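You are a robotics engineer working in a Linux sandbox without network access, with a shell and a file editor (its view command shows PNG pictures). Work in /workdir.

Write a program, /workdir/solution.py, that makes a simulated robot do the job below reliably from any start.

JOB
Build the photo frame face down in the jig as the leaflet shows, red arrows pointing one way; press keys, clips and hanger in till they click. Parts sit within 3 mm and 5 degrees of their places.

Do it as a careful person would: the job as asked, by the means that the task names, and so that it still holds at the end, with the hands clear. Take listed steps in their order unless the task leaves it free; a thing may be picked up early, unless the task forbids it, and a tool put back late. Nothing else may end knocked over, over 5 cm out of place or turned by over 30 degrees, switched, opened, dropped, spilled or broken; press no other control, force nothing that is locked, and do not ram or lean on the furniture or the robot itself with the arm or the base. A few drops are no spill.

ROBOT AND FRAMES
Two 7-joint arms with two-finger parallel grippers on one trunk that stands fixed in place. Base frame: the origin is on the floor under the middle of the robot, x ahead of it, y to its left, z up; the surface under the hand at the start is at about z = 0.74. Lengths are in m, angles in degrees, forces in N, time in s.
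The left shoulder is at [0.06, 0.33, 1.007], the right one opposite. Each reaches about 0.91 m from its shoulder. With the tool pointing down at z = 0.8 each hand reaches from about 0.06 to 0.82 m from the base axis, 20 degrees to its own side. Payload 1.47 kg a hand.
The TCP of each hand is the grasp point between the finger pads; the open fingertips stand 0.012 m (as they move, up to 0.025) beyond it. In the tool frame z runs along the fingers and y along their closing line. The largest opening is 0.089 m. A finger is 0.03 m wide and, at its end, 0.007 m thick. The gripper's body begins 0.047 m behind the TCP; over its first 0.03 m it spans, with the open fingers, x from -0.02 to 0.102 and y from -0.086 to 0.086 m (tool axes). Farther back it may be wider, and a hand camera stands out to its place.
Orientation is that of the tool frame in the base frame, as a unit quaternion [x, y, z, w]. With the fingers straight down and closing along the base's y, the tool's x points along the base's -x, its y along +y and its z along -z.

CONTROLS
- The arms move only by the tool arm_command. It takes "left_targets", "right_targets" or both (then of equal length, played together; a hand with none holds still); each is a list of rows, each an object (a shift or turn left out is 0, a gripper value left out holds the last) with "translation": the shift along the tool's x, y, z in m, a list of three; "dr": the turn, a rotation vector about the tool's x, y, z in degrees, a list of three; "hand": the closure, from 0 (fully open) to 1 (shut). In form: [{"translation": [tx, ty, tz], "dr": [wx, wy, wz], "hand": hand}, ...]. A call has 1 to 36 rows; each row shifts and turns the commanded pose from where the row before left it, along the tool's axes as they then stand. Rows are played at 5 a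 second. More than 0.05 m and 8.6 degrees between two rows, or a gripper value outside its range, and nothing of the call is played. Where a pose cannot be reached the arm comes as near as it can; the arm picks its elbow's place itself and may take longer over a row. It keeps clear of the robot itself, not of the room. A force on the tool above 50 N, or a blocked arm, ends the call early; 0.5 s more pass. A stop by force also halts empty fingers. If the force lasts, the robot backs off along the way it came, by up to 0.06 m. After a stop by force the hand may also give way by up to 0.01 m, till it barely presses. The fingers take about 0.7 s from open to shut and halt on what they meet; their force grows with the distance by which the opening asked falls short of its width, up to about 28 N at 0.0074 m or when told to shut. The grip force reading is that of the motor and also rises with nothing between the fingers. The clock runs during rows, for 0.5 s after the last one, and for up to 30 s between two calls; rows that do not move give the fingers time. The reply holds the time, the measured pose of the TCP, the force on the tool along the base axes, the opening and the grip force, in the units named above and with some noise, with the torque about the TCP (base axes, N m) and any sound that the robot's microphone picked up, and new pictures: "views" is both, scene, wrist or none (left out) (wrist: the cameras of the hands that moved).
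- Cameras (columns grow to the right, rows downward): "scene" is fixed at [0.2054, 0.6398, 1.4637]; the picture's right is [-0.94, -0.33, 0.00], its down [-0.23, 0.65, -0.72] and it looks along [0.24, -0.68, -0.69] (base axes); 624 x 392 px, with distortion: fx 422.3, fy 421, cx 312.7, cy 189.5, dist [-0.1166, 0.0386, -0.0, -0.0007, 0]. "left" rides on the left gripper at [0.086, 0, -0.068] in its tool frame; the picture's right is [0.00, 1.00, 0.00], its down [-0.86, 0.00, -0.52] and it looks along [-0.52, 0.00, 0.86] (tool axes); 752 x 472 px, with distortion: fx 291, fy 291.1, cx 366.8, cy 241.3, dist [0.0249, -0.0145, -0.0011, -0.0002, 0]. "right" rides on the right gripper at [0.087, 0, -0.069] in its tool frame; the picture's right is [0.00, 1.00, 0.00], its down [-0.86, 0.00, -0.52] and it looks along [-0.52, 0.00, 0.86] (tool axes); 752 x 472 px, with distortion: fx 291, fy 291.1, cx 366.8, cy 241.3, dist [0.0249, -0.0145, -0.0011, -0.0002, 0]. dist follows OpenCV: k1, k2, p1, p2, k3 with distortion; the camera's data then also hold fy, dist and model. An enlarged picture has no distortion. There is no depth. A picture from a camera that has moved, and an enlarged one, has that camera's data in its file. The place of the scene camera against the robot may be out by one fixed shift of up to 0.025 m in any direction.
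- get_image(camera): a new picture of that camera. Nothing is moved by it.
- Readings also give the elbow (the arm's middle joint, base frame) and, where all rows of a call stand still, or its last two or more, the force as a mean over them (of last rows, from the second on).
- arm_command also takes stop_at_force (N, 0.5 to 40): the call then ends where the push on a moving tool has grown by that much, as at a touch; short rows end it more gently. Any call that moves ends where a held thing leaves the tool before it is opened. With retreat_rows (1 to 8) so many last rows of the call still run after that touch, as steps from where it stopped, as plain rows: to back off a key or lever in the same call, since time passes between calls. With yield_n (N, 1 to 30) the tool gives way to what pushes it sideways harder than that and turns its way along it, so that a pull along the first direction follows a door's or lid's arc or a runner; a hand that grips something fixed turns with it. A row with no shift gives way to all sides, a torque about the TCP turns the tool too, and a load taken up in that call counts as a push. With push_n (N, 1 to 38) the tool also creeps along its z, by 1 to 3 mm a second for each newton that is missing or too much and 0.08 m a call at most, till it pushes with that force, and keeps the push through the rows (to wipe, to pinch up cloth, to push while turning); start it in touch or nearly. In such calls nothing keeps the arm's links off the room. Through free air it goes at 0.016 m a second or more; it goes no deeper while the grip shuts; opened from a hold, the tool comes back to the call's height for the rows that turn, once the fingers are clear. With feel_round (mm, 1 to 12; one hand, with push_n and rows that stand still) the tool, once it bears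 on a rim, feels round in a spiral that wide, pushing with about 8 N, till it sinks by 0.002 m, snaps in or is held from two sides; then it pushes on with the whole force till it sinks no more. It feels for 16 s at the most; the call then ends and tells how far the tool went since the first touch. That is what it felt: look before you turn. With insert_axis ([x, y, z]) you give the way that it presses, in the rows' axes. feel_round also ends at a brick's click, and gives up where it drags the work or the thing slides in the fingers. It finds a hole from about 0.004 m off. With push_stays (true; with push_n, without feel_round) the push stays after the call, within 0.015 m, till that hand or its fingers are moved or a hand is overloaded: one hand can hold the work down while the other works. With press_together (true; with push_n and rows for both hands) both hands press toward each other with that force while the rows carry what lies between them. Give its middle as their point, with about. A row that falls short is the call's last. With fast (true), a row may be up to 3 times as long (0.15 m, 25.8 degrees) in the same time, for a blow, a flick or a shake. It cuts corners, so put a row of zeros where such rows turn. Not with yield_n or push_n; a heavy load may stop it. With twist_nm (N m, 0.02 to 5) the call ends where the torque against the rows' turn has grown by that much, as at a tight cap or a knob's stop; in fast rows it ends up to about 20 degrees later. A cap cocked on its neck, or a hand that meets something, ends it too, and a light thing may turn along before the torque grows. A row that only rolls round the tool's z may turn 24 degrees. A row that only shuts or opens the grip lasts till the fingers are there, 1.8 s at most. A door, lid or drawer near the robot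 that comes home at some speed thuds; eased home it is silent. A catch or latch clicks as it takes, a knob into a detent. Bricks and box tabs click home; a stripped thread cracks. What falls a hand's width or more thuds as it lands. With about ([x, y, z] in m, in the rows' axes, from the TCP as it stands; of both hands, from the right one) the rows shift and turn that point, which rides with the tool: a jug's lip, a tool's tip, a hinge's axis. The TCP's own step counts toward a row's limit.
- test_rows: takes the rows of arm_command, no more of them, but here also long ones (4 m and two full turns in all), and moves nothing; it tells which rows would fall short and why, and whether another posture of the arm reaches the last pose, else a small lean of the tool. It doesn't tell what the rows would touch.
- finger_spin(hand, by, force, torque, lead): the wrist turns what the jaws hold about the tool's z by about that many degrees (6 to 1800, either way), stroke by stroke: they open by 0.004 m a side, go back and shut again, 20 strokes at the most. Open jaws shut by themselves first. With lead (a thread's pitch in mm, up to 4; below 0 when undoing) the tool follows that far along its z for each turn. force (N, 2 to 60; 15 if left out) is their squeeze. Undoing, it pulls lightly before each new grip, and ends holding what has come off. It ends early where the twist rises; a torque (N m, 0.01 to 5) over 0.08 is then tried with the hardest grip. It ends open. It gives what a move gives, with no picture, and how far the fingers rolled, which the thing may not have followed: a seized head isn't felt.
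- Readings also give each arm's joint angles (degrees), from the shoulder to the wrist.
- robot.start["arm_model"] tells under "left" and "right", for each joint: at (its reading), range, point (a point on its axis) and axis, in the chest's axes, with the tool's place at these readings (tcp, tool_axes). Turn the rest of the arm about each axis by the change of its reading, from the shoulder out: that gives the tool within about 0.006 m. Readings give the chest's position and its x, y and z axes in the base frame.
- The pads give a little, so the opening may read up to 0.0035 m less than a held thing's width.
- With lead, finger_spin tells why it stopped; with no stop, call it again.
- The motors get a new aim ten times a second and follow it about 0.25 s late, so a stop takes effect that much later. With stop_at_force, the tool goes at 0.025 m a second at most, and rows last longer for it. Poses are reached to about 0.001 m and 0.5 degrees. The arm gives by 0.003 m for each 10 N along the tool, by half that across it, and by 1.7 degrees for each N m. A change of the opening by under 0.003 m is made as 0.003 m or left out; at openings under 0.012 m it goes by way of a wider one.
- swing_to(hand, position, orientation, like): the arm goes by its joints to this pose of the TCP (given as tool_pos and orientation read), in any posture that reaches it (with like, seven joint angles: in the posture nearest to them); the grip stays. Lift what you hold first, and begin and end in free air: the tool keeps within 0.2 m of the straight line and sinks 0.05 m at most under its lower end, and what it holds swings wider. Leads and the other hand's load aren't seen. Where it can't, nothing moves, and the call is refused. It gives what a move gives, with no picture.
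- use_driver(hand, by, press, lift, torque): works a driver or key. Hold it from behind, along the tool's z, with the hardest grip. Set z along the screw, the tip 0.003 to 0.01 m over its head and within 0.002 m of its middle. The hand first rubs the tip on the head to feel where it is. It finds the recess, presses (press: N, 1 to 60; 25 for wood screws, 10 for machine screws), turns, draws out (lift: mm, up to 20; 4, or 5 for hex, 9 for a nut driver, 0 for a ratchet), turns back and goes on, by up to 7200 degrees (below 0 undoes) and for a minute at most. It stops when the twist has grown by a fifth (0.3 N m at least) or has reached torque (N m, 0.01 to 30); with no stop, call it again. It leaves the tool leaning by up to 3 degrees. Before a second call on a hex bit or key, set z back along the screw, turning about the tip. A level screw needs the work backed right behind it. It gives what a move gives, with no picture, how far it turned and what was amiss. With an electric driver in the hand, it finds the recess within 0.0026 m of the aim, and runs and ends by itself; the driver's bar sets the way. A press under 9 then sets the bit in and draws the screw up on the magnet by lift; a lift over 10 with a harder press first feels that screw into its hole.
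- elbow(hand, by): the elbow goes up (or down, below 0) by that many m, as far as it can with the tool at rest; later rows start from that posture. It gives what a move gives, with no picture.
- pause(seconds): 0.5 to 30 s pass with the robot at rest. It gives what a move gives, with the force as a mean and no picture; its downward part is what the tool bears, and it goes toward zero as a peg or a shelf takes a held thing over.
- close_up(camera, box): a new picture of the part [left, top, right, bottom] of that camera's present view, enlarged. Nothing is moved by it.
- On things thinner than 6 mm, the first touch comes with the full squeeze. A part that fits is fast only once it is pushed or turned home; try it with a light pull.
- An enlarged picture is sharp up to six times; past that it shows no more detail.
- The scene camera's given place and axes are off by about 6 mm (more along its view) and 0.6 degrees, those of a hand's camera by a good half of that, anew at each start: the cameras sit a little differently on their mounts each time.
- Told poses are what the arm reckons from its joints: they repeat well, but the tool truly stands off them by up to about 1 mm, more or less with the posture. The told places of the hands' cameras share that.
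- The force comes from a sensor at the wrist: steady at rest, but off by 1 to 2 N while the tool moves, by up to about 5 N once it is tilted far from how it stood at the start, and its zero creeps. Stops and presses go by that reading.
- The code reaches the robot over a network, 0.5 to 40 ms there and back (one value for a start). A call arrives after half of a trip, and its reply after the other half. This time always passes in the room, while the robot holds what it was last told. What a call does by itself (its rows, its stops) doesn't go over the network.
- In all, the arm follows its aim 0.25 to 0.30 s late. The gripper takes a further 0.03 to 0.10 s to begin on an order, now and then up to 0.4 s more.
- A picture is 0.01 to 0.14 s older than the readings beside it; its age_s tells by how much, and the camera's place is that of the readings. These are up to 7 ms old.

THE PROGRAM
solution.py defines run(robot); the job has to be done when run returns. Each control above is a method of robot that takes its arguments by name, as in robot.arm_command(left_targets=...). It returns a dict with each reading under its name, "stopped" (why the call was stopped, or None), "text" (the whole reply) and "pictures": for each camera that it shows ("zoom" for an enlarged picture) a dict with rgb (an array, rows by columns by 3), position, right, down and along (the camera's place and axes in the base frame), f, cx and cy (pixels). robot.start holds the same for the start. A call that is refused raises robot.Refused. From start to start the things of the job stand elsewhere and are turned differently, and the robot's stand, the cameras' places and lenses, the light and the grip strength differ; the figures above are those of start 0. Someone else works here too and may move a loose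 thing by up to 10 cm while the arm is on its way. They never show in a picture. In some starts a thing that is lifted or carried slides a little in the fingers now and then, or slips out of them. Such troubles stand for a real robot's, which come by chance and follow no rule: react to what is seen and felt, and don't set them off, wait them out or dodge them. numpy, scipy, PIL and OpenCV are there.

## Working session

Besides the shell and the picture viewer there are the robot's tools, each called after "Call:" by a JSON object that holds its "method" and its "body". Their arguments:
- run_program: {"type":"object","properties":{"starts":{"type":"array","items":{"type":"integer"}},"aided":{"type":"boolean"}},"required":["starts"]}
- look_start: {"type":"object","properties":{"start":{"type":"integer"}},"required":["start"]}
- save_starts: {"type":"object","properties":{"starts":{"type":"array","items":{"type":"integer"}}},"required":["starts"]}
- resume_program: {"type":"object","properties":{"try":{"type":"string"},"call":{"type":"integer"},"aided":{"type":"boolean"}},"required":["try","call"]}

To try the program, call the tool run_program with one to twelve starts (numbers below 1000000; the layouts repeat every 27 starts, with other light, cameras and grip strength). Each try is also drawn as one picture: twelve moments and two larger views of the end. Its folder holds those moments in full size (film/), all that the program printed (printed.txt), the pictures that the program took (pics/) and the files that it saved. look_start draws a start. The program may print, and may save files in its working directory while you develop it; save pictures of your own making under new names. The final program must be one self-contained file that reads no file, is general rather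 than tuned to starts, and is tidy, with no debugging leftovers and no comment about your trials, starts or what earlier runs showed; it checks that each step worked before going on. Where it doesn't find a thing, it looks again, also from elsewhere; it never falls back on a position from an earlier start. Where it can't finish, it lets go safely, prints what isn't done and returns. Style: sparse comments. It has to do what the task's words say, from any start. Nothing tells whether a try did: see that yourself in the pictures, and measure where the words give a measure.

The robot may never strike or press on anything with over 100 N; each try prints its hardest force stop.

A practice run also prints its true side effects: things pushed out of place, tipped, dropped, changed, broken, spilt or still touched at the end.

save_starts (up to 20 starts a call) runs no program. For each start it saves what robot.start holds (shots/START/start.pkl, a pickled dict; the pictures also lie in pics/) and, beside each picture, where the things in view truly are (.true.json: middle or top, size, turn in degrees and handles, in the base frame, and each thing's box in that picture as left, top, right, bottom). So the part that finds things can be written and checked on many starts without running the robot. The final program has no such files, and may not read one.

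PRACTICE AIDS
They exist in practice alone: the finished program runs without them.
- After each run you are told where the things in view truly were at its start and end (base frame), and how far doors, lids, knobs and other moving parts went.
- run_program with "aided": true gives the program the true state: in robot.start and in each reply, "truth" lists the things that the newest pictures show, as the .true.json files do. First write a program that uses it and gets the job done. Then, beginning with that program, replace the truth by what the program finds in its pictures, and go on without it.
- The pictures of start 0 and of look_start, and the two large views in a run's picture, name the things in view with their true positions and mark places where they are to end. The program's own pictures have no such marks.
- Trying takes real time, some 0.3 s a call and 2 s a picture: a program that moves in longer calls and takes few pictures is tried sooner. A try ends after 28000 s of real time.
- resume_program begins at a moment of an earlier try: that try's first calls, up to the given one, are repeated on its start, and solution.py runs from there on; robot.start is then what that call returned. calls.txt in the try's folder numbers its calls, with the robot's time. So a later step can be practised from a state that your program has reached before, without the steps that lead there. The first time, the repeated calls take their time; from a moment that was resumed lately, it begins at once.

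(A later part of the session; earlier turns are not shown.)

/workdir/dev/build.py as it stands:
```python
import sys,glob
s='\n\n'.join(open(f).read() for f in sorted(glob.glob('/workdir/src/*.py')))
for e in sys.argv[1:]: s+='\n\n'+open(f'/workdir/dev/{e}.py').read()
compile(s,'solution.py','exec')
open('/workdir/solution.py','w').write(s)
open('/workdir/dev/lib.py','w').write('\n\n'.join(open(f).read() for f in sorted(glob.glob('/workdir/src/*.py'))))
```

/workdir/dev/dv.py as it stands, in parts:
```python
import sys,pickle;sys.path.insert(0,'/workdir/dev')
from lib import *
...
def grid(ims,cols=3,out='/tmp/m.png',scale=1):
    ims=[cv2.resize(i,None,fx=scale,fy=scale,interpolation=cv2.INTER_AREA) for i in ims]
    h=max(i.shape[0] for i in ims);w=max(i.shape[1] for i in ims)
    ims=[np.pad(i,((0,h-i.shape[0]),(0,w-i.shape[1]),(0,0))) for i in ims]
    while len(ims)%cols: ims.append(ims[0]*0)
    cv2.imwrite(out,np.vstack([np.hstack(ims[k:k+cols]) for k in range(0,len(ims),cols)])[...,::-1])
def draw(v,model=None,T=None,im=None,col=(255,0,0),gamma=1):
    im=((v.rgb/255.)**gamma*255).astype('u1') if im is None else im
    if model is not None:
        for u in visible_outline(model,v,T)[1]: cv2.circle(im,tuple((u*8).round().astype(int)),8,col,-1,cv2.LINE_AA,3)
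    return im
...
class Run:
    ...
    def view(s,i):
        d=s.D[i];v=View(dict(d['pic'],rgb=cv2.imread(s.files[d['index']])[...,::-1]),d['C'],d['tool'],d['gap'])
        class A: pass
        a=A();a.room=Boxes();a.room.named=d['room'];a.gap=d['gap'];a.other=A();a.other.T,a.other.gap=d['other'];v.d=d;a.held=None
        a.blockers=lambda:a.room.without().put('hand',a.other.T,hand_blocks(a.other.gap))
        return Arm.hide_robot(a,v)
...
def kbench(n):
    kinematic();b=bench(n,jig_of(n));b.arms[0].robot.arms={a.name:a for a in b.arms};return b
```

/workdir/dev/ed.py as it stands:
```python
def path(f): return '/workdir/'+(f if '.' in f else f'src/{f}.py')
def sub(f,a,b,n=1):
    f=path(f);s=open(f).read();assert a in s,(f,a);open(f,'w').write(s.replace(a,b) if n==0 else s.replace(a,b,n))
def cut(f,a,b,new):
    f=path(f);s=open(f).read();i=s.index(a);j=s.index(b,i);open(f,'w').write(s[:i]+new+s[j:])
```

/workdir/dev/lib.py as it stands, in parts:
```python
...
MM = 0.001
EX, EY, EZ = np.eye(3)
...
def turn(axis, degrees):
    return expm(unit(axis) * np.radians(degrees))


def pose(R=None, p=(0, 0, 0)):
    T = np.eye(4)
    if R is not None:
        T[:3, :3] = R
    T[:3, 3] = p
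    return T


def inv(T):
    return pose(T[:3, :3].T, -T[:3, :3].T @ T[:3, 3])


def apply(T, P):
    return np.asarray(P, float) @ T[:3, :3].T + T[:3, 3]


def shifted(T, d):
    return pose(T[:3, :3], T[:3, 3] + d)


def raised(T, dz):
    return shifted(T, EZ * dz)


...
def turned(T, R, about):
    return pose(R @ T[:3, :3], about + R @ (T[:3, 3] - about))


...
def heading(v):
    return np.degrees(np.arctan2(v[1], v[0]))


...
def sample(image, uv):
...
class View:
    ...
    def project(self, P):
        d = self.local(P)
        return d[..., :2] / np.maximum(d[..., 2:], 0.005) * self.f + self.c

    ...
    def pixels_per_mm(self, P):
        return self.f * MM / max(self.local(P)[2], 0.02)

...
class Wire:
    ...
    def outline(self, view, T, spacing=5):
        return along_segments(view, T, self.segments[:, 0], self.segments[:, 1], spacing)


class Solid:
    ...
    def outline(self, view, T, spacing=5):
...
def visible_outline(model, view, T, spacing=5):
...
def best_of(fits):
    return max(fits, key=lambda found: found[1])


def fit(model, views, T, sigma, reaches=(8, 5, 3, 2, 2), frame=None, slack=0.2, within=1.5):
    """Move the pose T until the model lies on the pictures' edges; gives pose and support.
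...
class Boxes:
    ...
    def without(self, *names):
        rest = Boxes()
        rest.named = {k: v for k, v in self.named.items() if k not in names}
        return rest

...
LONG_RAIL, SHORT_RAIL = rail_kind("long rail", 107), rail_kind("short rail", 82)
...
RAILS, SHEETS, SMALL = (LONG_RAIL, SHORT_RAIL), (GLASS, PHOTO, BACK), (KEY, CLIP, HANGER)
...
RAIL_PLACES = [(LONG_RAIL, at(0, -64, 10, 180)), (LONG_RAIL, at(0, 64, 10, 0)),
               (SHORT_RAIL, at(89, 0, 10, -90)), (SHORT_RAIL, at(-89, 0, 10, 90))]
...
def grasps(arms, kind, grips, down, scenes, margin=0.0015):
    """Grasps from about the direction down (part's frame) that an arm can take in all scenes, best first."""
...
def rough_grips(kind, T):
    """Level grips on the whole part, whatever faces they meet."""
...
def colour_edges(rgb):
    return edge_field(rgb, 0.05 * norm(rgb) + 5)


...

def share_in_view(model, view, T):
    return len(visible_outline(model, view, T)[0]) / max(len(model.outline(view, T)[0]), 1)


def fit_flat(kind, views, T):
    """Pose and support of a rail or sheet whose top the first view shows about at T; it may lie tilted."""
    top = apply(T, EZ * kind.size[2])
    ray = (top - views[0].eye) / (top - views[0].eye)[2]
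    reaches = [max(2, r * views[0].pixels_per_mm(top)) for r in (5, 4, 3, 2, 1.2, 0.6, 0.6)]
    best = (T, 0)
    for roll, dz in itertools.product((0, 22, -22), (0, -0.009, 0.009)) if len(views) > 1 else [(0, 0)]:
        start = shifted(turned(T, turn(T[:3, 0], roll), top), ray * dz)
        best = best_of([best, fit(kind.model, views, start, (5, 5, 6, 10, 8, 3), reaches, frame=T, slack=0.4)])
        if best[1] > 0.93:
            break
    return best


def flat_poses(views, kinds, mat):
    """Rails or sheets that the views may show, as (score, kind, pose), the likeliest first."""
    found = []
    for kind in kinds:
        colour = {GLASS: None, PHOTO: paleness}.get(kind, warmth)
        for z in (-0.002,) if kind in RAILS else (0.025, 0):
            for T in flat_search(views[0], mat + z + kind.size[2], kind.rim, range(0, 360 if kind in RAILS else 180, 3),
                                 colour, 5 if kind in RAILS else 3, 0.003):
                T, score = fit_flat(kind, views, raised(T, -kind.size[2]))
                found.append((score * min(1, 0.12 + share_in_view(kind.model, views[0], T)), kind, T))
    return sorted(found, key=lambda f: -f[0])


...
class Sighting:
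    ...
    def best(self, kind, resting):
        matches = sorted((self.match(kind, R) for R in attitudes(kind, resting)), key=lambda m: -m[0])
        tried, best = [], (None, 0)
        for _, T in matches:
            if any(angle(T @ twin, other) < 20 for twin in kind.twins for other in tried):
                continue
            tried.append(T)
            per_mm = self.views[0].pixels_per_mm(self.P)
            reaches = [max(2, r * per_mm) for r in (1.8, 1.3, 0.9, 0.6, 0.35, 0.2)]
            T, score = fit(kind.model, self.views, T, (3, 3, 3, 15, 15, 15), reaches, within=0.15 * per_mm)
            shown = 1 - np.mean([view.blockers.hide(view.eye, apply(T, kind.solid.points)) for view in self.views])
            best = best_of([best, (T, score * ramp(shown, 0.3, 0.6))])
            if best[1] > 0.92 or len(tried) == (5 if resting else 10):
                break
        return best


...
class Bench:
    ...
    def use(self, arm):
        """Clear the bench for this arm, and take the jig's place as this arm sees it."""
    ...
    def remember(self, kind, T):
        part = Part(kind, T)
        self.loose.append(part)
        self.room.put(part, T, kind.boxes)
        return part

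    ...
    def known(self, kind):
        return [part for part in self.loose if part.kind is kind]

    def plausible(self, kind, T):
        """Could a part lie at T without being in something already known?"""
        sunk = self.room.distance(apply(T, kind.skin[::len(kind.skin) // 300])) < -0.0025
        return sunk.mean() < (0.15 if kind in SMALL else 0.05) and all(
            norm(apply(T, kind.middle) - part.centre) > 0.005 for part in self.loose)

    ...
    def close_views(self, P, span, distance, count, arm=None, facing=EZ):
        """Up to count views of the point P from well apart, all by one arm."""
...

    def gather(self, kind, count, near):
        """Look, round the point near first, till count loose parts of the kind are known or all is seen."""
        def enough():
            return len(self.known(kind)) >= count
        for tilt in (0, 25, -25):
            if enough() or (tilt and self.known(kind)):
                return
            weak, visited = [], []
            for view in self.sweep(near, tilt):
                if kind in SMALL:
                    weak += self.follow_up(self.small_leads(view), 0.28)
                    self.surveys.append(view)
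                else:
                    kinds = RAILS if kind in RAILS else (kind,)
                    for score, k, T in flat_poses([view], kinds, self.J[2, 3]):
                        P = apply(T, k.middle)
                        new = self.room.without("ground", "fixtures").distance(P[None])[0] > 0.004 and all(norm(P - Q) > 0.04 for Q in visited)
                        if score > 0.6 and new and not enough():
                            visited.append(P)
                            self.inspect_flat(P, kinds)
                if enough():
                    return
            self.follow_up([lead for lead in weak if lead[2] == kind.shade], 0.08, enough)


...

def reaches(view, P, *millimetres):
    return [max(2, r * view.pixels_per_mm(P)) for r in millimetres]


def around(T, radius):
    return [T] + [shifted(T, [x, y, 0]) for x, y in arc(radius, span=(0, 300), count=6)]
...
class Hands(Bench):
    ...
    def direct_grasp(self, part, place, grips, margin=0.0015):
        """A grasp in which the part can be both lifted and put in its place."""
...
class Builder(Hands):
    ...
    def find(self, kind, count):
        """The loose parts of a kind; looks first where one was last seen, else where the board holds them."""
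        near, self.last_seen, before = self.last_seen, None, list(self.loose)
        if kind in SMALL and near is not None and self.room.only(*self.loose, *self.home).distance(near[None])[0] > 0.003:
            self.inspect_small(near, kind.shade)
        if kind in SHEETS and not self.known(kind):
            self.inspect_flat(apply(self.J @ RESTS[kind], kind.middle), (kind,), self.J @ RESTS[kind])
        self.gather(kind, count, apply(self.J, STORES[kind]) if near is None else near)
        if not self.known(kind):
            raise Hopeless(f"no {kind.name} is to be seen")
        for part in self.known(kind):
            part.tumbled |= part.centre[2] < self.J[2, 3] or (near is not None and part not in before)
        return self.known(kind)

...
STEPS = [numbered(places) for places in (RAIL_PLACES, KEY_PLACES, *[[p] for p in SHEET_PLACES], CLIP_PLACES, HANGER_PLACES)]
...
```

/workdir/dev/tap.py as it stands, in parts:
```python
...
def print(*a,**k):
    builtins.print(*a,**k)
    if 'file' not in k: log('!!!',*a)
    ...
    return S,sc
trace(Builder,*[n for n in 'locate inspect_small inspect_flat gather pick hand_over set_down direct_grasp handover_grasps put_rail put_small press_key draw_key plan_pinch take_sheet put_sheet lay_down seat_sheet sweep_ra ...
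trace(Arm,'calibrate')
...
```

```bash
cd /workdir && cat src/a_base.py src/b_vision.py
```

```text
"""Builds the photo frame in its jig: rails, keys, glass, photo, back, clips, hanger."""
import copy
import functools
import itertools

import cv2
import numpy as np
from scipy.spatial import ConvexHull
from scipy.spatial.distance import cdist
from scipy.spatial.transform import Rotation

MM = 0.001
EX, EY, EZ = np.eye(3)


class Failed(Exception):
    """A step did not work; the caller may look again and retry."""


class NoWay(Failed):
    """An arm cannot get to a pose."""


class Hopeless(Exception):
    """The job cannot be finished."""


# ---------------------------------------------------------------- geometry

def unit(v):
    v = np.asarray(v, float)
    return v / (np.linalg.norm(v, axis=-1, keepdims=True) + 1e-12)


def norm(v):
    return np.linalg.norm(v, axis=-1)


def expm(v):
    return cv2.Rodrigues(np.array(v, float))[0]


def logm(R):
    return Rotation.from_matrix(R[:3, :3]).as_rotvec()


def turn(axis, degrees):
    return expm(unit(axis) * np.radians(degrees))


def pose(R=None, p=(0, 0, 0)):
    T = np.eye(4)
    if R is not None:
        T[:3, :3] = R
    T[:3, 3] = p
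    return T


def inv(T):
    return pose(T[:3, :3].T, -T[:3, :3].T @ T[:3, 3])


def apply(T, P):
    return np.asarray(P, float) @ T[:3, :3].T + T[:3, 3]


def shifted(T, d):
    return pose(T[:3, :3], T[:3, 3] + d)


def raised(T, dz):
    return shifted(T, EZ * dz)


def backed(T, d):
    return shifted(T, -T[:3, 2] * d)


def turned(T, R, about):
    return pose(R @ T[:3, :3], about + R @ (T[:3, 3] - about))


def axes(y, z):
    z = unit(z)
    x = unit(np.cross(y, z))
    return np.column_stack([x, np.cross(z, x), z])


def angle(A, B):
    return np.degrees(np.arccos(np.clip((np.sum(A[:3, :3] * B[:3, :3]) - 1) / 2, -1, 1)))


def heading(v):
    return np.degrees(np.arctan2(v[1], v[0]))


def wrap(degrees):
    return (degrees + 180) % 360 - 180


def between(A, B, s):
    R = A[:3, :3] @ expm(s * logm(A[:3, :3].T @ B[:3, :3]))
    return pose(R, A[:3, 3] + s * (B[:3, 3] - A[:3, 3]))


def downward(camera_side):
    """Fingers straight down, the camera toward the given heading."""
    return turn(EZ, camera_side) @ np.diag([1.0, -1.0, -1.0])


def sight_from(azimuth, tilt):
    """A line of sight tilted off the plumb line, the eye toward the given heading."""
    return turn(EZ, azimuth) @ turn(EY, tilt) @ -EZ
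# ---------------------------------------------------------------- pictures and model fitting

def camera_pose(pic):
    U, _, V = np.linalg.svd(np.column_stack([pic["right"], pic["down"], pic["along"]]))
    return pose(U @ V, pic["position"])


def sample(image, uv):
    flat = np.asarray(uv, np.float32).reshape(-1, 2)
    if not len(flat):
        return np.zeros(np.shape(uv)[:-1] + image.shape[2:], image.dtype)
    grid = np.resize(flat, (-(-len(flat) // 512), 512, 2))
    out = cv2.remap(image, grid, None, cv2.INTER_LINEAR, borderMode=cv2.BORDER_REPLICATE)
    return out.reshape((-1,) + image.shape[2:])[:len(flat)].reshape(np.shape(uv)[:-1] + image.shape[2:])


def disc(radius):
    return cv2.getStructuringElement(cv2.MORPH_ELLIPSE, (2 * int(radius) + 1,) * 2)


class View:
    """An undistorted picture, its camera's pose, and the pixels that the robot hides."""

    def __init__(self, pic, C, tool=None, gap=None):
        self.f, self.c = pic["f"], np.array([pic["cx"], pic["cy"]])
        self.rgb = np.ascontiguousarray(pic["rgb"])
        if pic.get("dist") is not None:
            K = np.array([[self.f, 0, self.c[0]], [0, pic.get("fy", self.f), self.c[1]], [0, 0, 1]])
            plain = K.copy()
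            plain[1, 1] = self.f
            maps = cv2.initUndistortRectifyMap(K, np.array(pic["dist"], float), None, plain,
                                               self.rgb.shape[1::-1], cv2.CV_32FC1)
            self.rgb = cv2.remap(self.rgb, *maps, cv2.INTER_CUBIC, borderMode=cv2.BORDER_REPLICATE)
        self.C, self.tool, self.gap = C, tool, gap
        self.hidden = np.ones(self.rgb.shape[:2], np.uint8)
        self.hidden[5:-5, 5:-5] = 0
        self.blockers = None
        self._smooth = None

    @property
    def eye(self):
        return self.C[:3, 3]

    @property
    def smooth(self):
        if self._smooth is None:
            self._smooth = cv2.GaussianBlur(self.rgb.astype(np.float32), (0, 0), 0.9)
        return self._smooth

    def local(self, P):
        return (np.asarray(P, float) - self.eye) @ self.C[:3, :3]

    def project(self, P):
        d = self.local(P)
        return d[..., :2] / np.maximum(d[..., 2:], 0.005) * self.f + self.c

    def ray(self, uv):
        d = (np.asarray(uv, float) - self.c) / self.f
        return unit(np.concatenate([d, np.ones_like(d[..., :1])], -1) @ self.C[:3, :3].T)

    def on_level(self, uv, z):
        d = self.ray(uv)
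        return self.eye + d * (z - self.eye[2]) / np.minimum(d[..., 2:], -1e-3)

    def pixels_per_mm(self, P):
        return self.f * MM / max(self.local(P)[2], 0.02)

    def shows(self, uv):
        return sample(self.hidden, np.round(np.clip(uv, -10, 2000))) == 0

    def mask(self, pieces):
        out = np.zeros(self.rgb.shape[:2], np.uint8)
        for P in pieces:
            if self.local(P)[:, 2].max() > 0.01:
                hull = cv2.convexHull(np.clip(self.project(P), -2e4, 2e4).astype(np.float32))
                cv2.fillConvexPoly(out, np.round(hull * 8).astype(np.int32), 1, shift=3)
        return out

    def hide(self, pieces, grow=3):
        self.hidden |= cv2.dilate(self.mask(pieces), disc(grow))
        return self


def along_segments(view, T, A, B, spacing):
    """Points on the model's segments A-B, with the picture's normals to their right."""
    a, b = view.project(apply(T, A)), view.project(apply(T, B))
    length = np.minimum(norm(b - a), 3000) + 1e-9
    ends = np.cumsum(length)
    at = np.arange(spacing / 2, ends[-1], spacing) if len(ends) else np.zeros(0)
    k = np.searchsorted(ends, at)
    s = (1 - (ends[k] - at) / length[k])[:, None]
    d = unit(b - a)[k]
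    return A[k] + s * (B[k] - A[k]), np.column_stack([d[:, 1], -d[:, 0]])


class Wire:
    """Straight edges that show as a change of colour."""

    def __init__(self, segments, shade=None):
        self.segments, self.shade = np.asarray(segments, float), shade

    def outline(self, view, T, spacing=5):
        return along_segments(view, T, self.segments[:, 0], self.segments[:, 1], spacing)


class Solid:
    """A union of convex pieces, known by its silhouette."""

    def __init__(self, pieces, shade=None):
        hulls = [ConvexHull(P) for P in pieces]
        self.pieces = [h.points[h.vertices] for h in hulls]
        self.planes = [np.unique(h.equations.round(7), axis=0) for h in hulls]
        self.points = np.vstack(self.pieces)
        self.shade = shade

    def placed(self, T):
        return [apply(T, P) for P in self.pieces]

    def outline(self, view, T, spacing=5):
        rims = []
        for P in self.pieces:
            uv = view.project(apply(T, P))
            k = cv2.convexHull(uv.astype(np.float32), returnPoints=False)[:, 0]
            rims.append((P[k], uv[k]))
        X, n = along_segments(view, T, np.vstack([P for P, _ in rims]),
                              np.vstack([np.roll(P, -1, 0) for P, _ in rims]), spacing)
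        beyond = view.project(apply(T, X)) + 1.5 * n
        free = np.ones(len(X), bool)
        for _, uv in rims:
            d = np.roll(uv, -1, 0) - uv
            normals = np.column_stack([d[:, 1], -d[:, 0]])
            free &= (beyond @ normals.T - np.sum(uv * normals, 1)).max(1) > 0
        return X[free], n[free]


def ring(points):
    points = np.asarray(points, float)
    return np.stack([points, np.roll(points, -1, 0)], 1)


def prism(outline, low, high):
    """All in mm."""
    return np.array([[x, y, z] for x, y in outline for z in (low, high)]) * MM


def block(x, y, z):
    return prism(itertools.product(x, y), *z)


def ramp(v, low, high):
    return np.clip((v - low) / (high - low), 0, 1)


def brassiness(rgb):
    r, g, b = np.moveaxis(np.asarray(rgb, np.float32) + 4, -1, 0)
    return ramp((g - b) / g, 0.35, 0.55) * ramp(g / r, 0.69, 0.76) * ramp(r / g, 0.93, 1.03)


def find_edges(view, uv, n, reach, shade):
    """Offset along each normal of the likeliest edge, and how distinct it is (0 to 1)."""
    steps = np.arange(-int(np.ceil(reach)) - 3, int(np.ceil(reach)) + 4)
    line = uv[:, None] + steps[None, :, None] * n[:, None]
    side = np.column_stack([-n[:, 1], n[:, 0]])[:, None]
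    colour = np.mean([sample(view.smooth, line + k * side) for k in (range(-9, 10, 3) if shade == "clear" else (-1.5, 0, 1.5))], 0)
    slope = norm(colour[:, 2:] - colour[:, :-2])
    inner, outer = colour[:, :-6], colour[:, 6:]
    before, mid, after = slope[:, 1:-3], slope[:, 2:-2], slope[:, 3:-1]
    contrast = (mid - 2.5) / (norm(colour[:, 3:-3]) + 40)
    if shade == "clear":
        contrast = 2.5 * (mid - 1.5) / (norm(colour[:, 3:-3]) + 40)
    elif shade == "dark":
        contrast = contrast * (0.25 + 0.75 * ramp(outer.max(2) / (inner.max(2) + 1), 0.85, 1.05))
        contrast = contrast * (1 - 0.8 * ramp(np.ptp(inner, axis=2), 22, 50))
    elif shade == "brass":
        contrast = contrast * (1 - 0.7 * brassiness(outer)) * (0.4 + 0.6 * brassiness(inner))
    strength = np.clip(contrast, 0, None) / (np.abs(contrast) + 0.04) * ((mid >= before) & (mid >= after))
    k = np.argmax(strength * (1 - 0.35 * (steps[3:-3] / (reach + 1)) ** 2), 1)
    i = np.arange(len(k))
    bend = np.minimum(before[i, k] - 2 * mid[i, k] + after[i, k], -1e-6)
    return steps[3:-3][k] + np.clip((before[i, k] - after[i, k]) / (2 * bend), -0.5, 0.5), strength[i, k]


def visible_outline(model, view, T, spacing=5):
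    X, n = model.outline(view, T, spacing)
    P = apply(T, X)
    uv = view.project(P)
    seen = ((uv > 4) & (uv < np.array(view.rgb.shape[1::-1]) - 5)).all(1)
    if view.blockers is not None and seen.any():
        seen[seen] = ~view.blockers.hide(view.eye, P[seen])
    return P[seen], uv[seen], n[seen]


def support(model, views, T, within=1.5):
    """Share of the model's outline that lies on edges of the pictures."""
    hits = []
    for view, pose_in_view in zip(views, T if isinstance(T, list) else [T] * len(views)):
        _, uv, n = visible_outline(model, view, pose_in_view)
        if len(uv):
            offset, strength = find_edges(view, uv, n, within + 1, model.shade)
            hits.append(ramp(strength, 0.1, 0.45) * (1 - ramp(np.abs(offset), within, within + 1.5)))
    return sum(h.sum() for h in hits) / max(sum(len(h) for h in hits), 20)


def solve_within(A, b, low, high):
    """Solve the normal equations, holding at its bound each unknown that would pass it."""
    x, free = np.zeros(len(b)), np.ones(len(b), bool)
    while True:
        x[free] = np.linalg.solve(A[free][:, free], b[free] - A[free][:, ~free] @ x[~free])
        within = np.clip(x, low, high)
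        worst = np.argmax(np.abs(x - within) / (high - low))
        if x[worst] == within[worst]:
            return x
        x[worst], free[worst] = within[worst], False


def best_of(fits):
    return max(fits, key=lambda found: found[1])


def fit(model, views, T, sigma, reaches=(8, 5, 3, 2, 2), frame=None, slack=0.2, within=1.5):
    """Move the pose T until the model lies on the pictures' edges; gives pose and support.

    sigma tells how far T may be off (twice that at most): mm along, then degrees about the axes of frame.
    slack is how far (mm) each picture's camera may be off against the others.
    """
    start, T = T, T.copy()
    F = np.eye(3) if frame is None else frame[:3, :3]
    loose = slack if len(views) > 1 else 1e-4
    sigma = np.r_[np.array(sigma[:3]) * MM, np.radians(sigma[3:]), [loose * MM] * (2 * len(views))]
    prior, limit = sigma ** -2, np.r_[2 * sigma[:6], 8 * sigma[6:]]
    shifts = np.zeros((len(views), 2))
    for reach in reaches:
        off = np.r_[(T[:3, 3] - start[:3, 3]) @ F, logm(T[:3, :3] @ start[:3, :3].T) @ F, shifts.ravel()]
        rows, offsets, weights = [], [], []
        for k, view in enumerate(views):
            P, uv, n = visible_outline(model, view, shifted(T, view.C[:3, :2] @ shifts[k]))
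            if not len(P):
                continue
            offset, strength = find_edges(view, uv, n, reach, model.shade)
            d = view.local(P)
            g = np.column_stack([n, -np.sum(n * d[:, :2], 1) / d[:, 2]]) * view.f / d[:, 2:]
            J = np.zeros((len(P), len(prior)))
            J[:, 6 + 2 * k:8 + 2 * k] = g[:, :2]
            g = g @ view.C[:3, :3].T
            J[:, :3], J[:, 3:6] = g @ F, np.cross(P - T[:3, 3], g) @ F
            rows.append(J)
            offsets.append(offset)
            weights.append(strength ** 2)
        if not rows:
            return start, 0.0
        J, r, strength = np.vstack(rows), np.concatenate(offsets), np.concatenate(weights)
        x = np.zeros(len(prior))
        for scale in (reach, reach / 2, reach / 3, reach / 4):
            w = strength / (1 + ((r - J @ x) / max(scale, 0.7)) ** 2) ** 1.5 / max(1, reach / 3)
            x = solve_within((J.T * w) @ J + np.diag(prior), J.T @ (w * r) - prior * off, -limit - off, limit - off)
        T = pose(expm(F @ x[3:6]) @ T[:3, :3], T[:3, 3] + F @ x[:3])
        shifts += x[6:].reshape(-1, 2)
    return T, support(model, views, [shifted(T, v.C[:3, :2] @ s) for v, s in zip(views, shifts)], within)
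```

View /tmp/m.png

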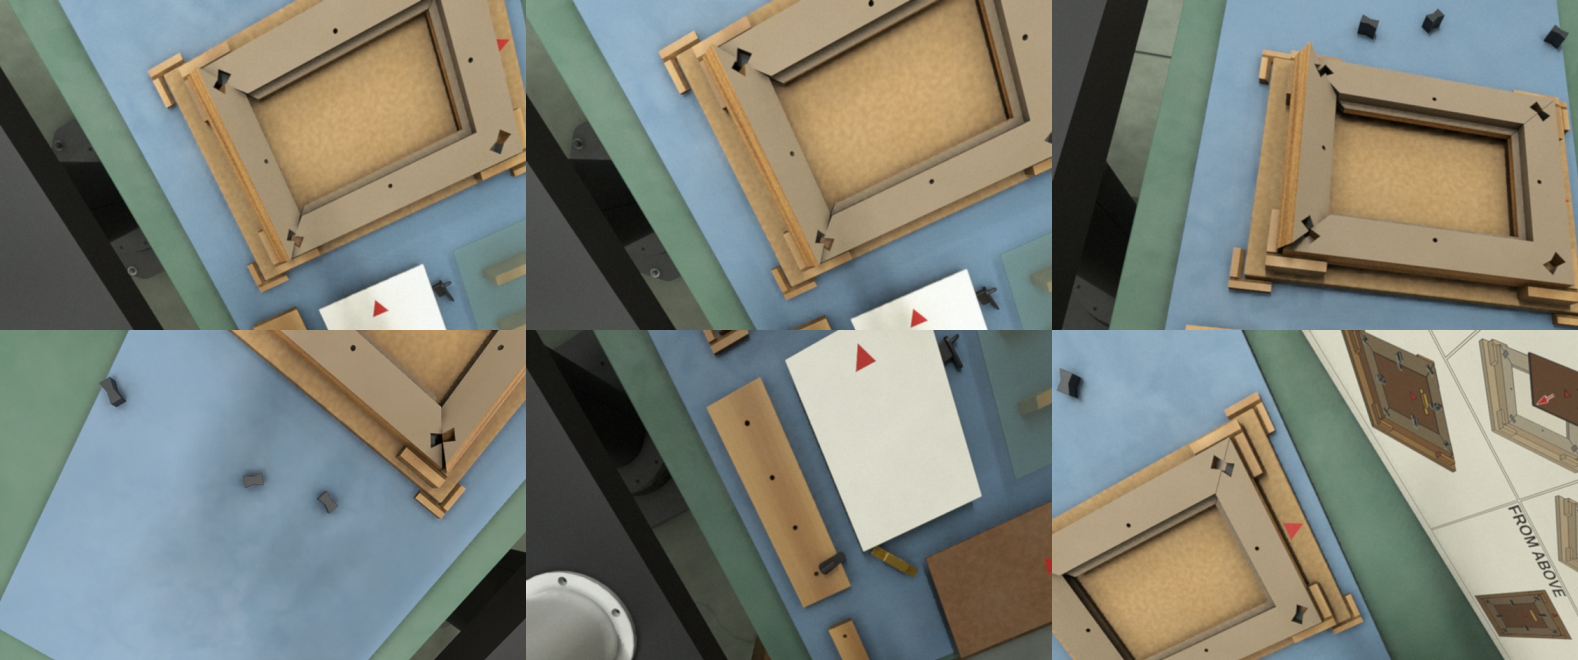

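```bash
cd /workdir && cat > dev/t2.py <<'E'
from dv import *
import time
r=Run('030_start185');J=r.extra
vs=[r.view(56),r.view(57)]
t=time.time()
for sc,k,T in flat_poses(vs,RAILS,J[2,3])[:6]:
    print(round(sc,2),k.name,(inv(J)@T)[:3,3]*1000,T[2,:3],heading(T[:,0]))
print(time.time()-t)
S=J@RAIL_PLACES[3][1];k=SHORT_RAIL
top=apply(S,EZ*.02)
reaches=[max(2,x*vs[0].pixels_per_mm(top)) for x in (5,4,3,2,1.2,.6,.6)]
best=(None,0)
for roll in (0,22,35,45,55):
  for dz in (0,.005):
    st=raised(turned(S,turn(S[:3,0],roll),top),dz)
    T,sc=fit(k.model,vs,st,(5,5,6,10,8,3),reaches,frame=S,slack=.4)
    print(roll,dz,round(sc,2),(inv(J)@T)[:3,3]*1000,T[2,:3],np.degrees(np.arccos(T[2,2])))
    best=best_of([best,(T,sc)])
T=best[0]
grid([draw(v,k.model,T) for v in vs],2)
E
python3 dev/t2.py
```

```text
0.79 short rail [-107.    -18.48   13.19] [-0.11 -0.36  0.93] 90.82594247488402
0.77 long rail [-109.48    4.02   -0.73] [-0.06 -0.28  0.96] 90.48434618499597
0.45 short rail [-23.42 -66.86  -2.07] [-0.    0.02  1.  ] -179.8614953594568
0.41 long rail [ -1.35 -66.86  -1.96] [-0.    0.02  1.  ] -179.87068153692445
0.4 short rail [-79.72   2.11  -9.34] [ 0.   -0.45  0.89] 90.71035616566947
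0.32 short rail [ 35.05 -73.07  -1.9 ] [ 0.01 -0.03  1.  ] 0.12571048155021702
1.9458444118499756
0 0 0.81 [-94.29   1.89   9.84] [0.05 0.17 0.98] 10.206039682306994
0 0.005 0.8 [-94.38   3.48  10.56] [0.09 0.17 0.98] 11.212370457059592
22 0 0.98 [-99.95   1.82  13.03] [0.01 0.57 0.82] 35.01117404698661
22 0.005 0.98 [-99.96   1.8   13.1 ] [0.01 0.57 0.82] 35.02358759968202
35 0 0.98 [-99.98   1.8   13.09] [0.01 0.57 0.82] 35.05190679415737
35 0.005 0.98 [-99.98   1.79  13.14] [0.01 0.57 0.82] 35.062314837974476
45 0 0.98 [-100.      1.79   13.14] [0.01 0.57 0.82] 35.084604255379396
45 0.005 0.98 [-100.      1.77   13.2 ] [0.01 0.57 0.82] 35.09713043946987
55 0 0.98 [-100.02    1.78   13.18] [0.01 0.58 0.82] 35.111228452094
55 0.005 0.98 [-100.02    1.76   13.25] [0.01 0.58 0.82] 35.129376504487404
```

View /tmp/m.png

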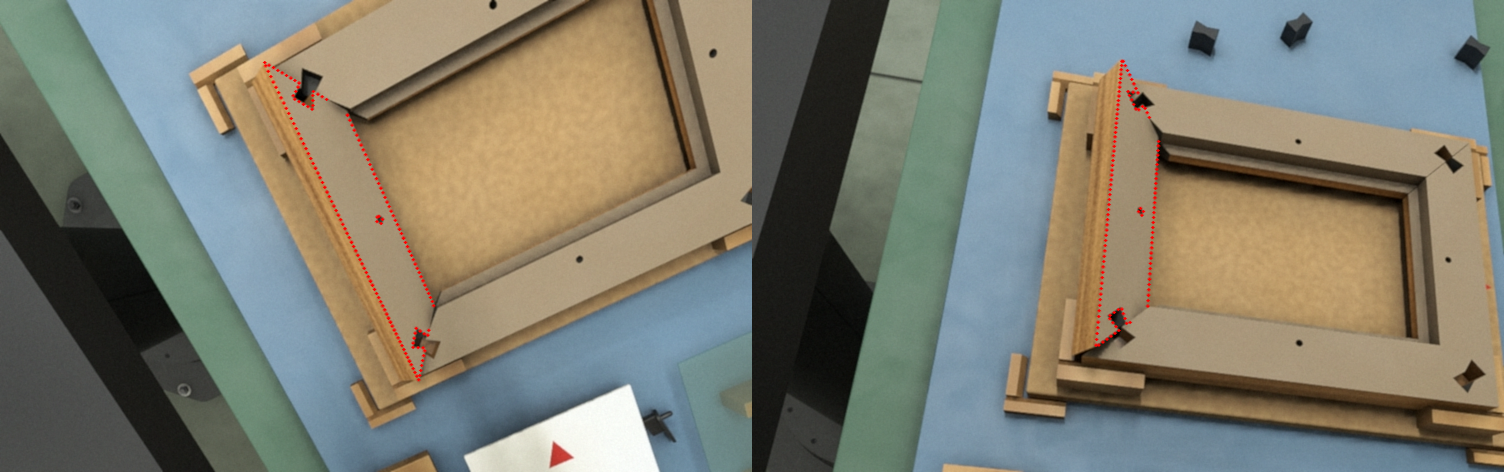

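```bash
cd /workdir && cp -r src src_ctx8 && cat dev/ed.py && cat > /tmp/e.py <<'E'
import sys;sys.path.insert(0,'/workdir/dev')
from ed import *
sub('f_find','''def flat_poses(views, kinds, mat):''','''def fit_tilted(kind, views, T, mat):
    """Pose and support of a rail that lies along T, but maybe beside it, and rolled or pitched on other things."""
    fields = [cv2.GaussianBlur(colour_edges(view.smooth), (0, 0), 2) for view in views]
    P, R = apply(T, EZ * kind.size[2]), turn(EZ, heading(T[:, 0]))
    steps = np.stack(np.meshgrid(np.arange(-36, 37, 3), np.arange(-24, 25, 2), np.arange(8, 52, 3)), -1).reshape(-1, 3) * MM
    ray = (P - views[0].eye) / (P - views[0].eye)[2]
    tops = P + steps[:, :2] @ R.T[:2] + np.outer(mat + steps[:, 2] - P[2], ray)
    starts = []
    for yaw, pitch, roll in itertools.product((0, 180), range(-10, 11, 5), range(-54, 55, 18)):
        S = pose(R @ turn(EZ, yaw) @ turn(EY, pitch) @ turn(EX, roll), P) @ pose(None, -EZ * kind.size[2])
        total = 0
        for view, field in zip(views, fields):
            X, n = kind.model.outline(view, S, 14)
            edges = sample(field, view.project(apply(S, X) + (tops - P)[:, None]))
            total = total + np.einsum("ijk,kj->i", edges, [n[:, 0] ** 2 - n[:, 1] ** 2, 2 * n[:, 0] * n[:, 1]]) / len(n)
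        starts.append((total.max(), shifted(S, tops[total.argmax()] - P)))
    reaches = [max(2, r * views[0].pixels_per_mm(P)) for r in (4, 3, 2, 1.2, 0.6, 0.6)]
    return best_of(fit(kind.model, views, S, (5, 5, 6, 10, 8, 3), reaches, frame=S, slack=0.4)
                   for _, S in sorted(starts, key=lambda start: -start[0])[:8])


def flat_poses(views, kinds, mat):''')
E
python3 /tmp/e.py && python3 dev/build.py tap && cat > dev/t2.py <<'E'
from dv import *
import time
r=Run('030_start185');J=r.extra
vs=[r.view(56),r.view(57)]
for sc,k,T in flat_poses(vs,RAILS,J[2,3])[:6]:
  for k in RAILS:
    t=time.time();S,s2=fit_tilted(k,vs,T,J[2,3])
    print(round(sc,2),k.name,(inv(J)@T)[:3,3]*1000,'->',round(s2,2),(inv(J)@S)[:3,3]*1000,S[2,:3],round(heading(S[:,0])),round(share_in_view(k.model,vs[0],S),2),round(time.time()-t,1))
E
python3 dev/t2.py
```

```text
def path(f): return '/workdir/'+(f if '.' in f else f'src/{f}.py')
def sub(f,a,b,n=1):
    f=path(f);s=open(f).read();assert a in s,(f,a);open(f,'w').write(s.replace(a,b) if n==0 else s.replace(a,b,n))
def cut(f,a,b,new):
    f=path(f);s=open(f).read();i=s.index(a);j=s.index(b,i);open(f,'w').write(s[:i]+new+s[j:])
0.79 long rail [-107.    -18.48   13.19] -> 0.85 [-108.13    7.35   -6.18] [-0.02 -0.55  0.84] 90 0.68 3.8
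0.79 short rail [-107.    -18.48   13.19] -> 0.85 [-107.98   -9.1    -3.5 ] [-0.1  -0.54  0.84] 91 0.82 2.9
0.77 long rail [-109.48    4.02   -0.73] -> 0.86 [-108.48   14.73   -7.63] [-0.05 -0.54  0.84] 91 0.67 3.4
0.77 short rail [-109.48    4.02   -0.73] -> 0.84 [-106.68   14.76   -6.06] [ 0.03 -0.61  0.8 ] 91 0.4 2.8
0.45 long rail [-23.42 -66.86  -2.07] -> 0.94 [ -0.08 -71.55   2.69] [-0.01 -0.88  0.48] -180 0.39 3.3
0.45 short rail [-23.42 -66.86  -2.07] -> 0.96 [ -22.71 -100.79    7.14] [0.01 0.93 0.37] 180 0.61 2.7
0.41 long rail [ -1.35 -66.86  -1.96] -> 0.92 [ -0.78 -63.51   8.22] [ 0.   -0.01  1.  ] -180 0.88 3.6
0.41 short rail [ -1.35 -66.86  -1.96] -> 0.95 [ -24.57 -101.      7.23] [0.01 0.93 0.37] 180 0.61 2.7
0.4 long rail [-79.72   2.11  -9.34] -> 0.86 [-99.13  20.75  -5.45] [-0.19  0.52  0.83] 91 0.63 3.1
0.4 short rail [-79.72   2.11  -9.34] -> 0.98 [-99.99   1.82  13.13] [0.01 0.57 0.82] 91 0.95 2.8
0.32 long rail [ 35.05 -73.07  -1.9 ] -> 0.92 [ -0.76 -63.52   8.28] [ 0.   -0.01  1.  ] -180 0.88 3.6
0.32 short rail [ 35.05 -73.07  -1.9 ] -> 0.84 [ 24.74 -71.45  -0.87] [-0.03 -0.76  0.65] 180 0.03 2.8
```

```bash
cd /workdir && cat > /tmp/e.py <<'E'
import sys;sys.path.insert(0,'/workdir/dev')
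from ed import *
cut('f_find','def fit_tilted(','def flat_poses(','''def fit_tilted(kind, views, T, mat):
    """Pose and support of a rail that lies along T, but maybe beside it, and rolled or pitched on other things."""
    fields = [cv2.GaussianBlur(colour_edges(view.smooth), (0, 0), 2) for view in views]
    P, R = apply(T, EZ * kind.size[2]), turn(EZ, heading(T[:, 0]))
    ray = (P - views[0].eye) / (P - views[0].eye)[2]
    steps = np.array(list(itertools.product(range(-36, 37, 4), range(-40, 41, 2), range(12, 52, 3)))) * MM
    shifts = steps[:, :2] @ R.T[:2] + np.outer(mat + steps[:, 2] - P[2], ray)
    starts = []
    for yaw, pitch, roll in itertools.product((0, 180), range(-10, 11, 5), range(-45, 46, 15)):
        S = pose(R @ turn(EZ, yaw) @ turn(EY, pitch) @ turn(EX, roll), P) @ pose(None, -EZ * kind.size[2])
        total = 0
        for view, field in zip(views, fields):
            X, n = kind.model.outline(view, S, 14)
            edges = sample(field, view.project(apply(S, X) + shifts[:, None]))
            total = total + np.einsum("ijk,kj->i", edges, [n[:, 0] ** 2 - n[:, 1] ** 2, 2 * n[:, 0] * n[:, 1]]) / len(n)
        starts.append((shifted(S, shifts[total.argmax()]), total.max()))
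    fits = [fit(kind.model, views, S, (4, 4, 4, 6, 4, 3), reaches(views[0], P, 4, 3, 2, 1.2, 0.6, 0.6), frame=S, slack=0.4)
            for S, _ in sorted(starts, key=lambda start: -start[1])[:8]]
    return best_of((S, score * in_full_view(kind, views[0], S)) for S, score in fits)


''')
sub('f_find','''def share_in_view(model, view, T):
    return len(visible_outline(model, view, T)[0]) / max(len(model.outline(view, T)[0]), 1)
''','''def in_full_view(kind, view, T):
    """One where nearly all of the outline can be seen, else about the share that can."""
    return min(1, 0.12 + len(visible_outline(kind.model, view, T)[0]) / max(len(kind.model.outline(view, T)[0]), 1))
''')
sub('f_find','score * min(1, 0.12 + share_in_view(kind.model, views[0], T))','score * in_full_view(kind, views[0], T)')
sub('h_hands','''def reaches(view, P, *millimetres):
    return [max(2, r * view.pixels_per_mm(P)) for r in millimetres]


''','')
sub('b_vision','''def best_of(fits):''','''def reaches(view, P, *millimetres):
    return [max(2, r * view.pixels_per_mm(P)) for r in millimetres]


def best_of(fits):''')
sub('b_vision','sigma, reaches=(8, 5, 3, 2, 2), frame','sigma, rounds=(8, 5, 3, 2, 2), frame')
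sub('b_vision','for reach in reaches:','for reach in rounds:')
sub('b_vision','''    slack is how far''','''    rounds tells how far (pixels) edges are sought in each round.
    slack is how far''')
sub('f_find','''    reaches = [max(2, r * views[0].pixels_per_mm(top)) for r in (5, 4, 3, 2, 1.2, 0.6, 0.6)]
''','''    rounds = reaches(views[0], top, 5, 4, 3, 2, 1.2, 0.6, 0.6)
''')
sub('f_find','(5, 5, 6, 10, 8, 3), reaches, frame=T','(5, 5, 6, 10, 8, 3), rounds, frame=T')
sub('f_find','''            reaches = [max(2, r * per_mm) for r in (1.8, 1.3, 0.9, 0.6, 0.35, 0.2)]
''','''            rounds = reaches(self.views[0], self.P, 1.8, 1.3, 0.9, 0.6, 0.35, 0.2)
''')
sub('f_find','(3, 3, 3, 15, 15, 15), reaches,','(3, 3, 3, 15, 15, 15), rounds,')
sub('g_bench','''    def gather(self, kind, count, near):''','''    def inspect_fallen(self, P, kind):
        """Look closely round P for a rail that may have come to lie on other things."""
        views = self.close_views(P, 0.24, 0.3, 2)
        for _, _, T in flat_poses(views[:1], (kind,), self.J[2, 3]) if views else ():
            T, score = fit_tilted(kind, views, T, self.J[2, 3])
            if score > 0.88 and self.plausible(kind, T):
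                return self.remember(kind, T)

    def gather(self, kind, count, near):''')
sub('i_build','''        if kind in SHEETS and not self.known(kind):''','''        if kind in RAILS and near is not None:
            self.inspect_fallen(near, kind)
        if kind in SHEETS and not self.known(kind):''')
sub('dev/tap.py','inspect_flat gather','inspect_flat inspect_fallen gather')
E
python3 /tmp/e.py && grep -n "reaches" src/*.py | grep -v "reaches(" ; python3 dev/build.py tap && cat > dev/t2.py <<'E'
from dv import *
import time
r=Run('030_start185');J=r.extra
vs=[r.view(56),r.view(57)]
b=kbench(23);b.J=J;b.jig_by={a:J for a in b.arms}
for n,(k,p) in list(STEPS[0].items())[:3]: b.home[n]=(k,p)
b.use(b.arms[0])
k=SHORT_RAIL
for sc,_,T in flat_poses(vs[:1],(k,),J[2,3]):
    t=time.time();S,s2=fit_tilted(k,vs,T,J[2,3])
    print(round(sc,2),k.name,(inv(J)@T)[:3,3]*1000,'->',round(s2,2),(inv(J)@S)[:3,3]*1000,S[2,:3],round(heading(S[:,0])),b.plausible(k,S),round(time.time()-t,1))
    if s2>.88 and b.plausible(k,S): G=S
part=b.remember(k,G)
for m in (.003,.0015):
    g=b.direct_grasp(part,RAIL_PLACES[3][1],k.grips[:2],m);print(g and (g.arm.name,g.worth,g.G))
for grips in (k.grips, rough_grips(k, part.T)):
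    print([(g.arm.name,g.worth,g.width,g.G[:3,2]) for g in grasps(b.arms,k,grips,-part.T[2,:3],[(part.T,b.room.without(part))])[:2]])
E
python3 dev/t2.py
```

```text
src/i_build.py:184:        raise NoWay("no arm reaches a place on the frame")
0.77 short rail [-91.05  -2.6    7.52] -> 0.98 [-99.94   1.88  12.93] [0.01 0.57 0.82] 91 True 3.6
0.69 short rail [-109.97  -10.83   -5.78] -> 0.98 [-99.94   1.89  12.93] [0.01 0.57 0.82] 91 True 3.1
0.46 short rail [-22.53 -66.86  -2.26] -> 0.79 [-25.67 -63.63   8.81] [-0.   -0.01  1.  ] -180 True 3.2
0.34 short rail [ 37.01 -73.04  -2.46] -> 0.66 [  -2.1  -111.12   29.5 ] [ 0.   -0.41  0.91] 0 True 3.4
0.15 short rail [-25.    63.02  -1.04] -> 0.34 [-4.99 45.33 -0.28] [ 0.06 -0.47  0.88] -3 False 3.6
('right', np.float64(1.655508521910202), array([[ 1.  ,  0.  ,  0.  , -0.  ],
       [ 0.  , -1.  ,  0.  ,  0.  ],
       [ 0.  ,  0.  , -1.  ,  0.04],
       [ 0.  ,  0.  ,  0.  ,  1.  ]]))
('right', np.float64(1.6610835929863623), array([[ 1.  ,  0.  ,  0.  , -0.  ],
       [ 0.  , -1.  ,  0.  ,  0.  ],
       [ 0.  ,  0.  , -1.  ,  0.04],
       [ 0.  ,  0.  ,  0.  ,  1.  ]]))
[('right', np.float64(1.6588922469955), np.float64(0.030000000000000002), array([-0.02,  0.  , -1.  ])), ('right', np.float64(1.6588922386164136), np.float64(0.030000000000000002), array([-0.02,  0.  , -1.  ]))]
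[('right', np.float64(1.0322854320416894), np.float64(0.03830979604148042), array([-0.01, -0.57, -0.82])), ('right', np.float64(1.0322854318871302), np.float64(0.03830979604148042), array([-0.01, -0.57, -0.82]))]
```

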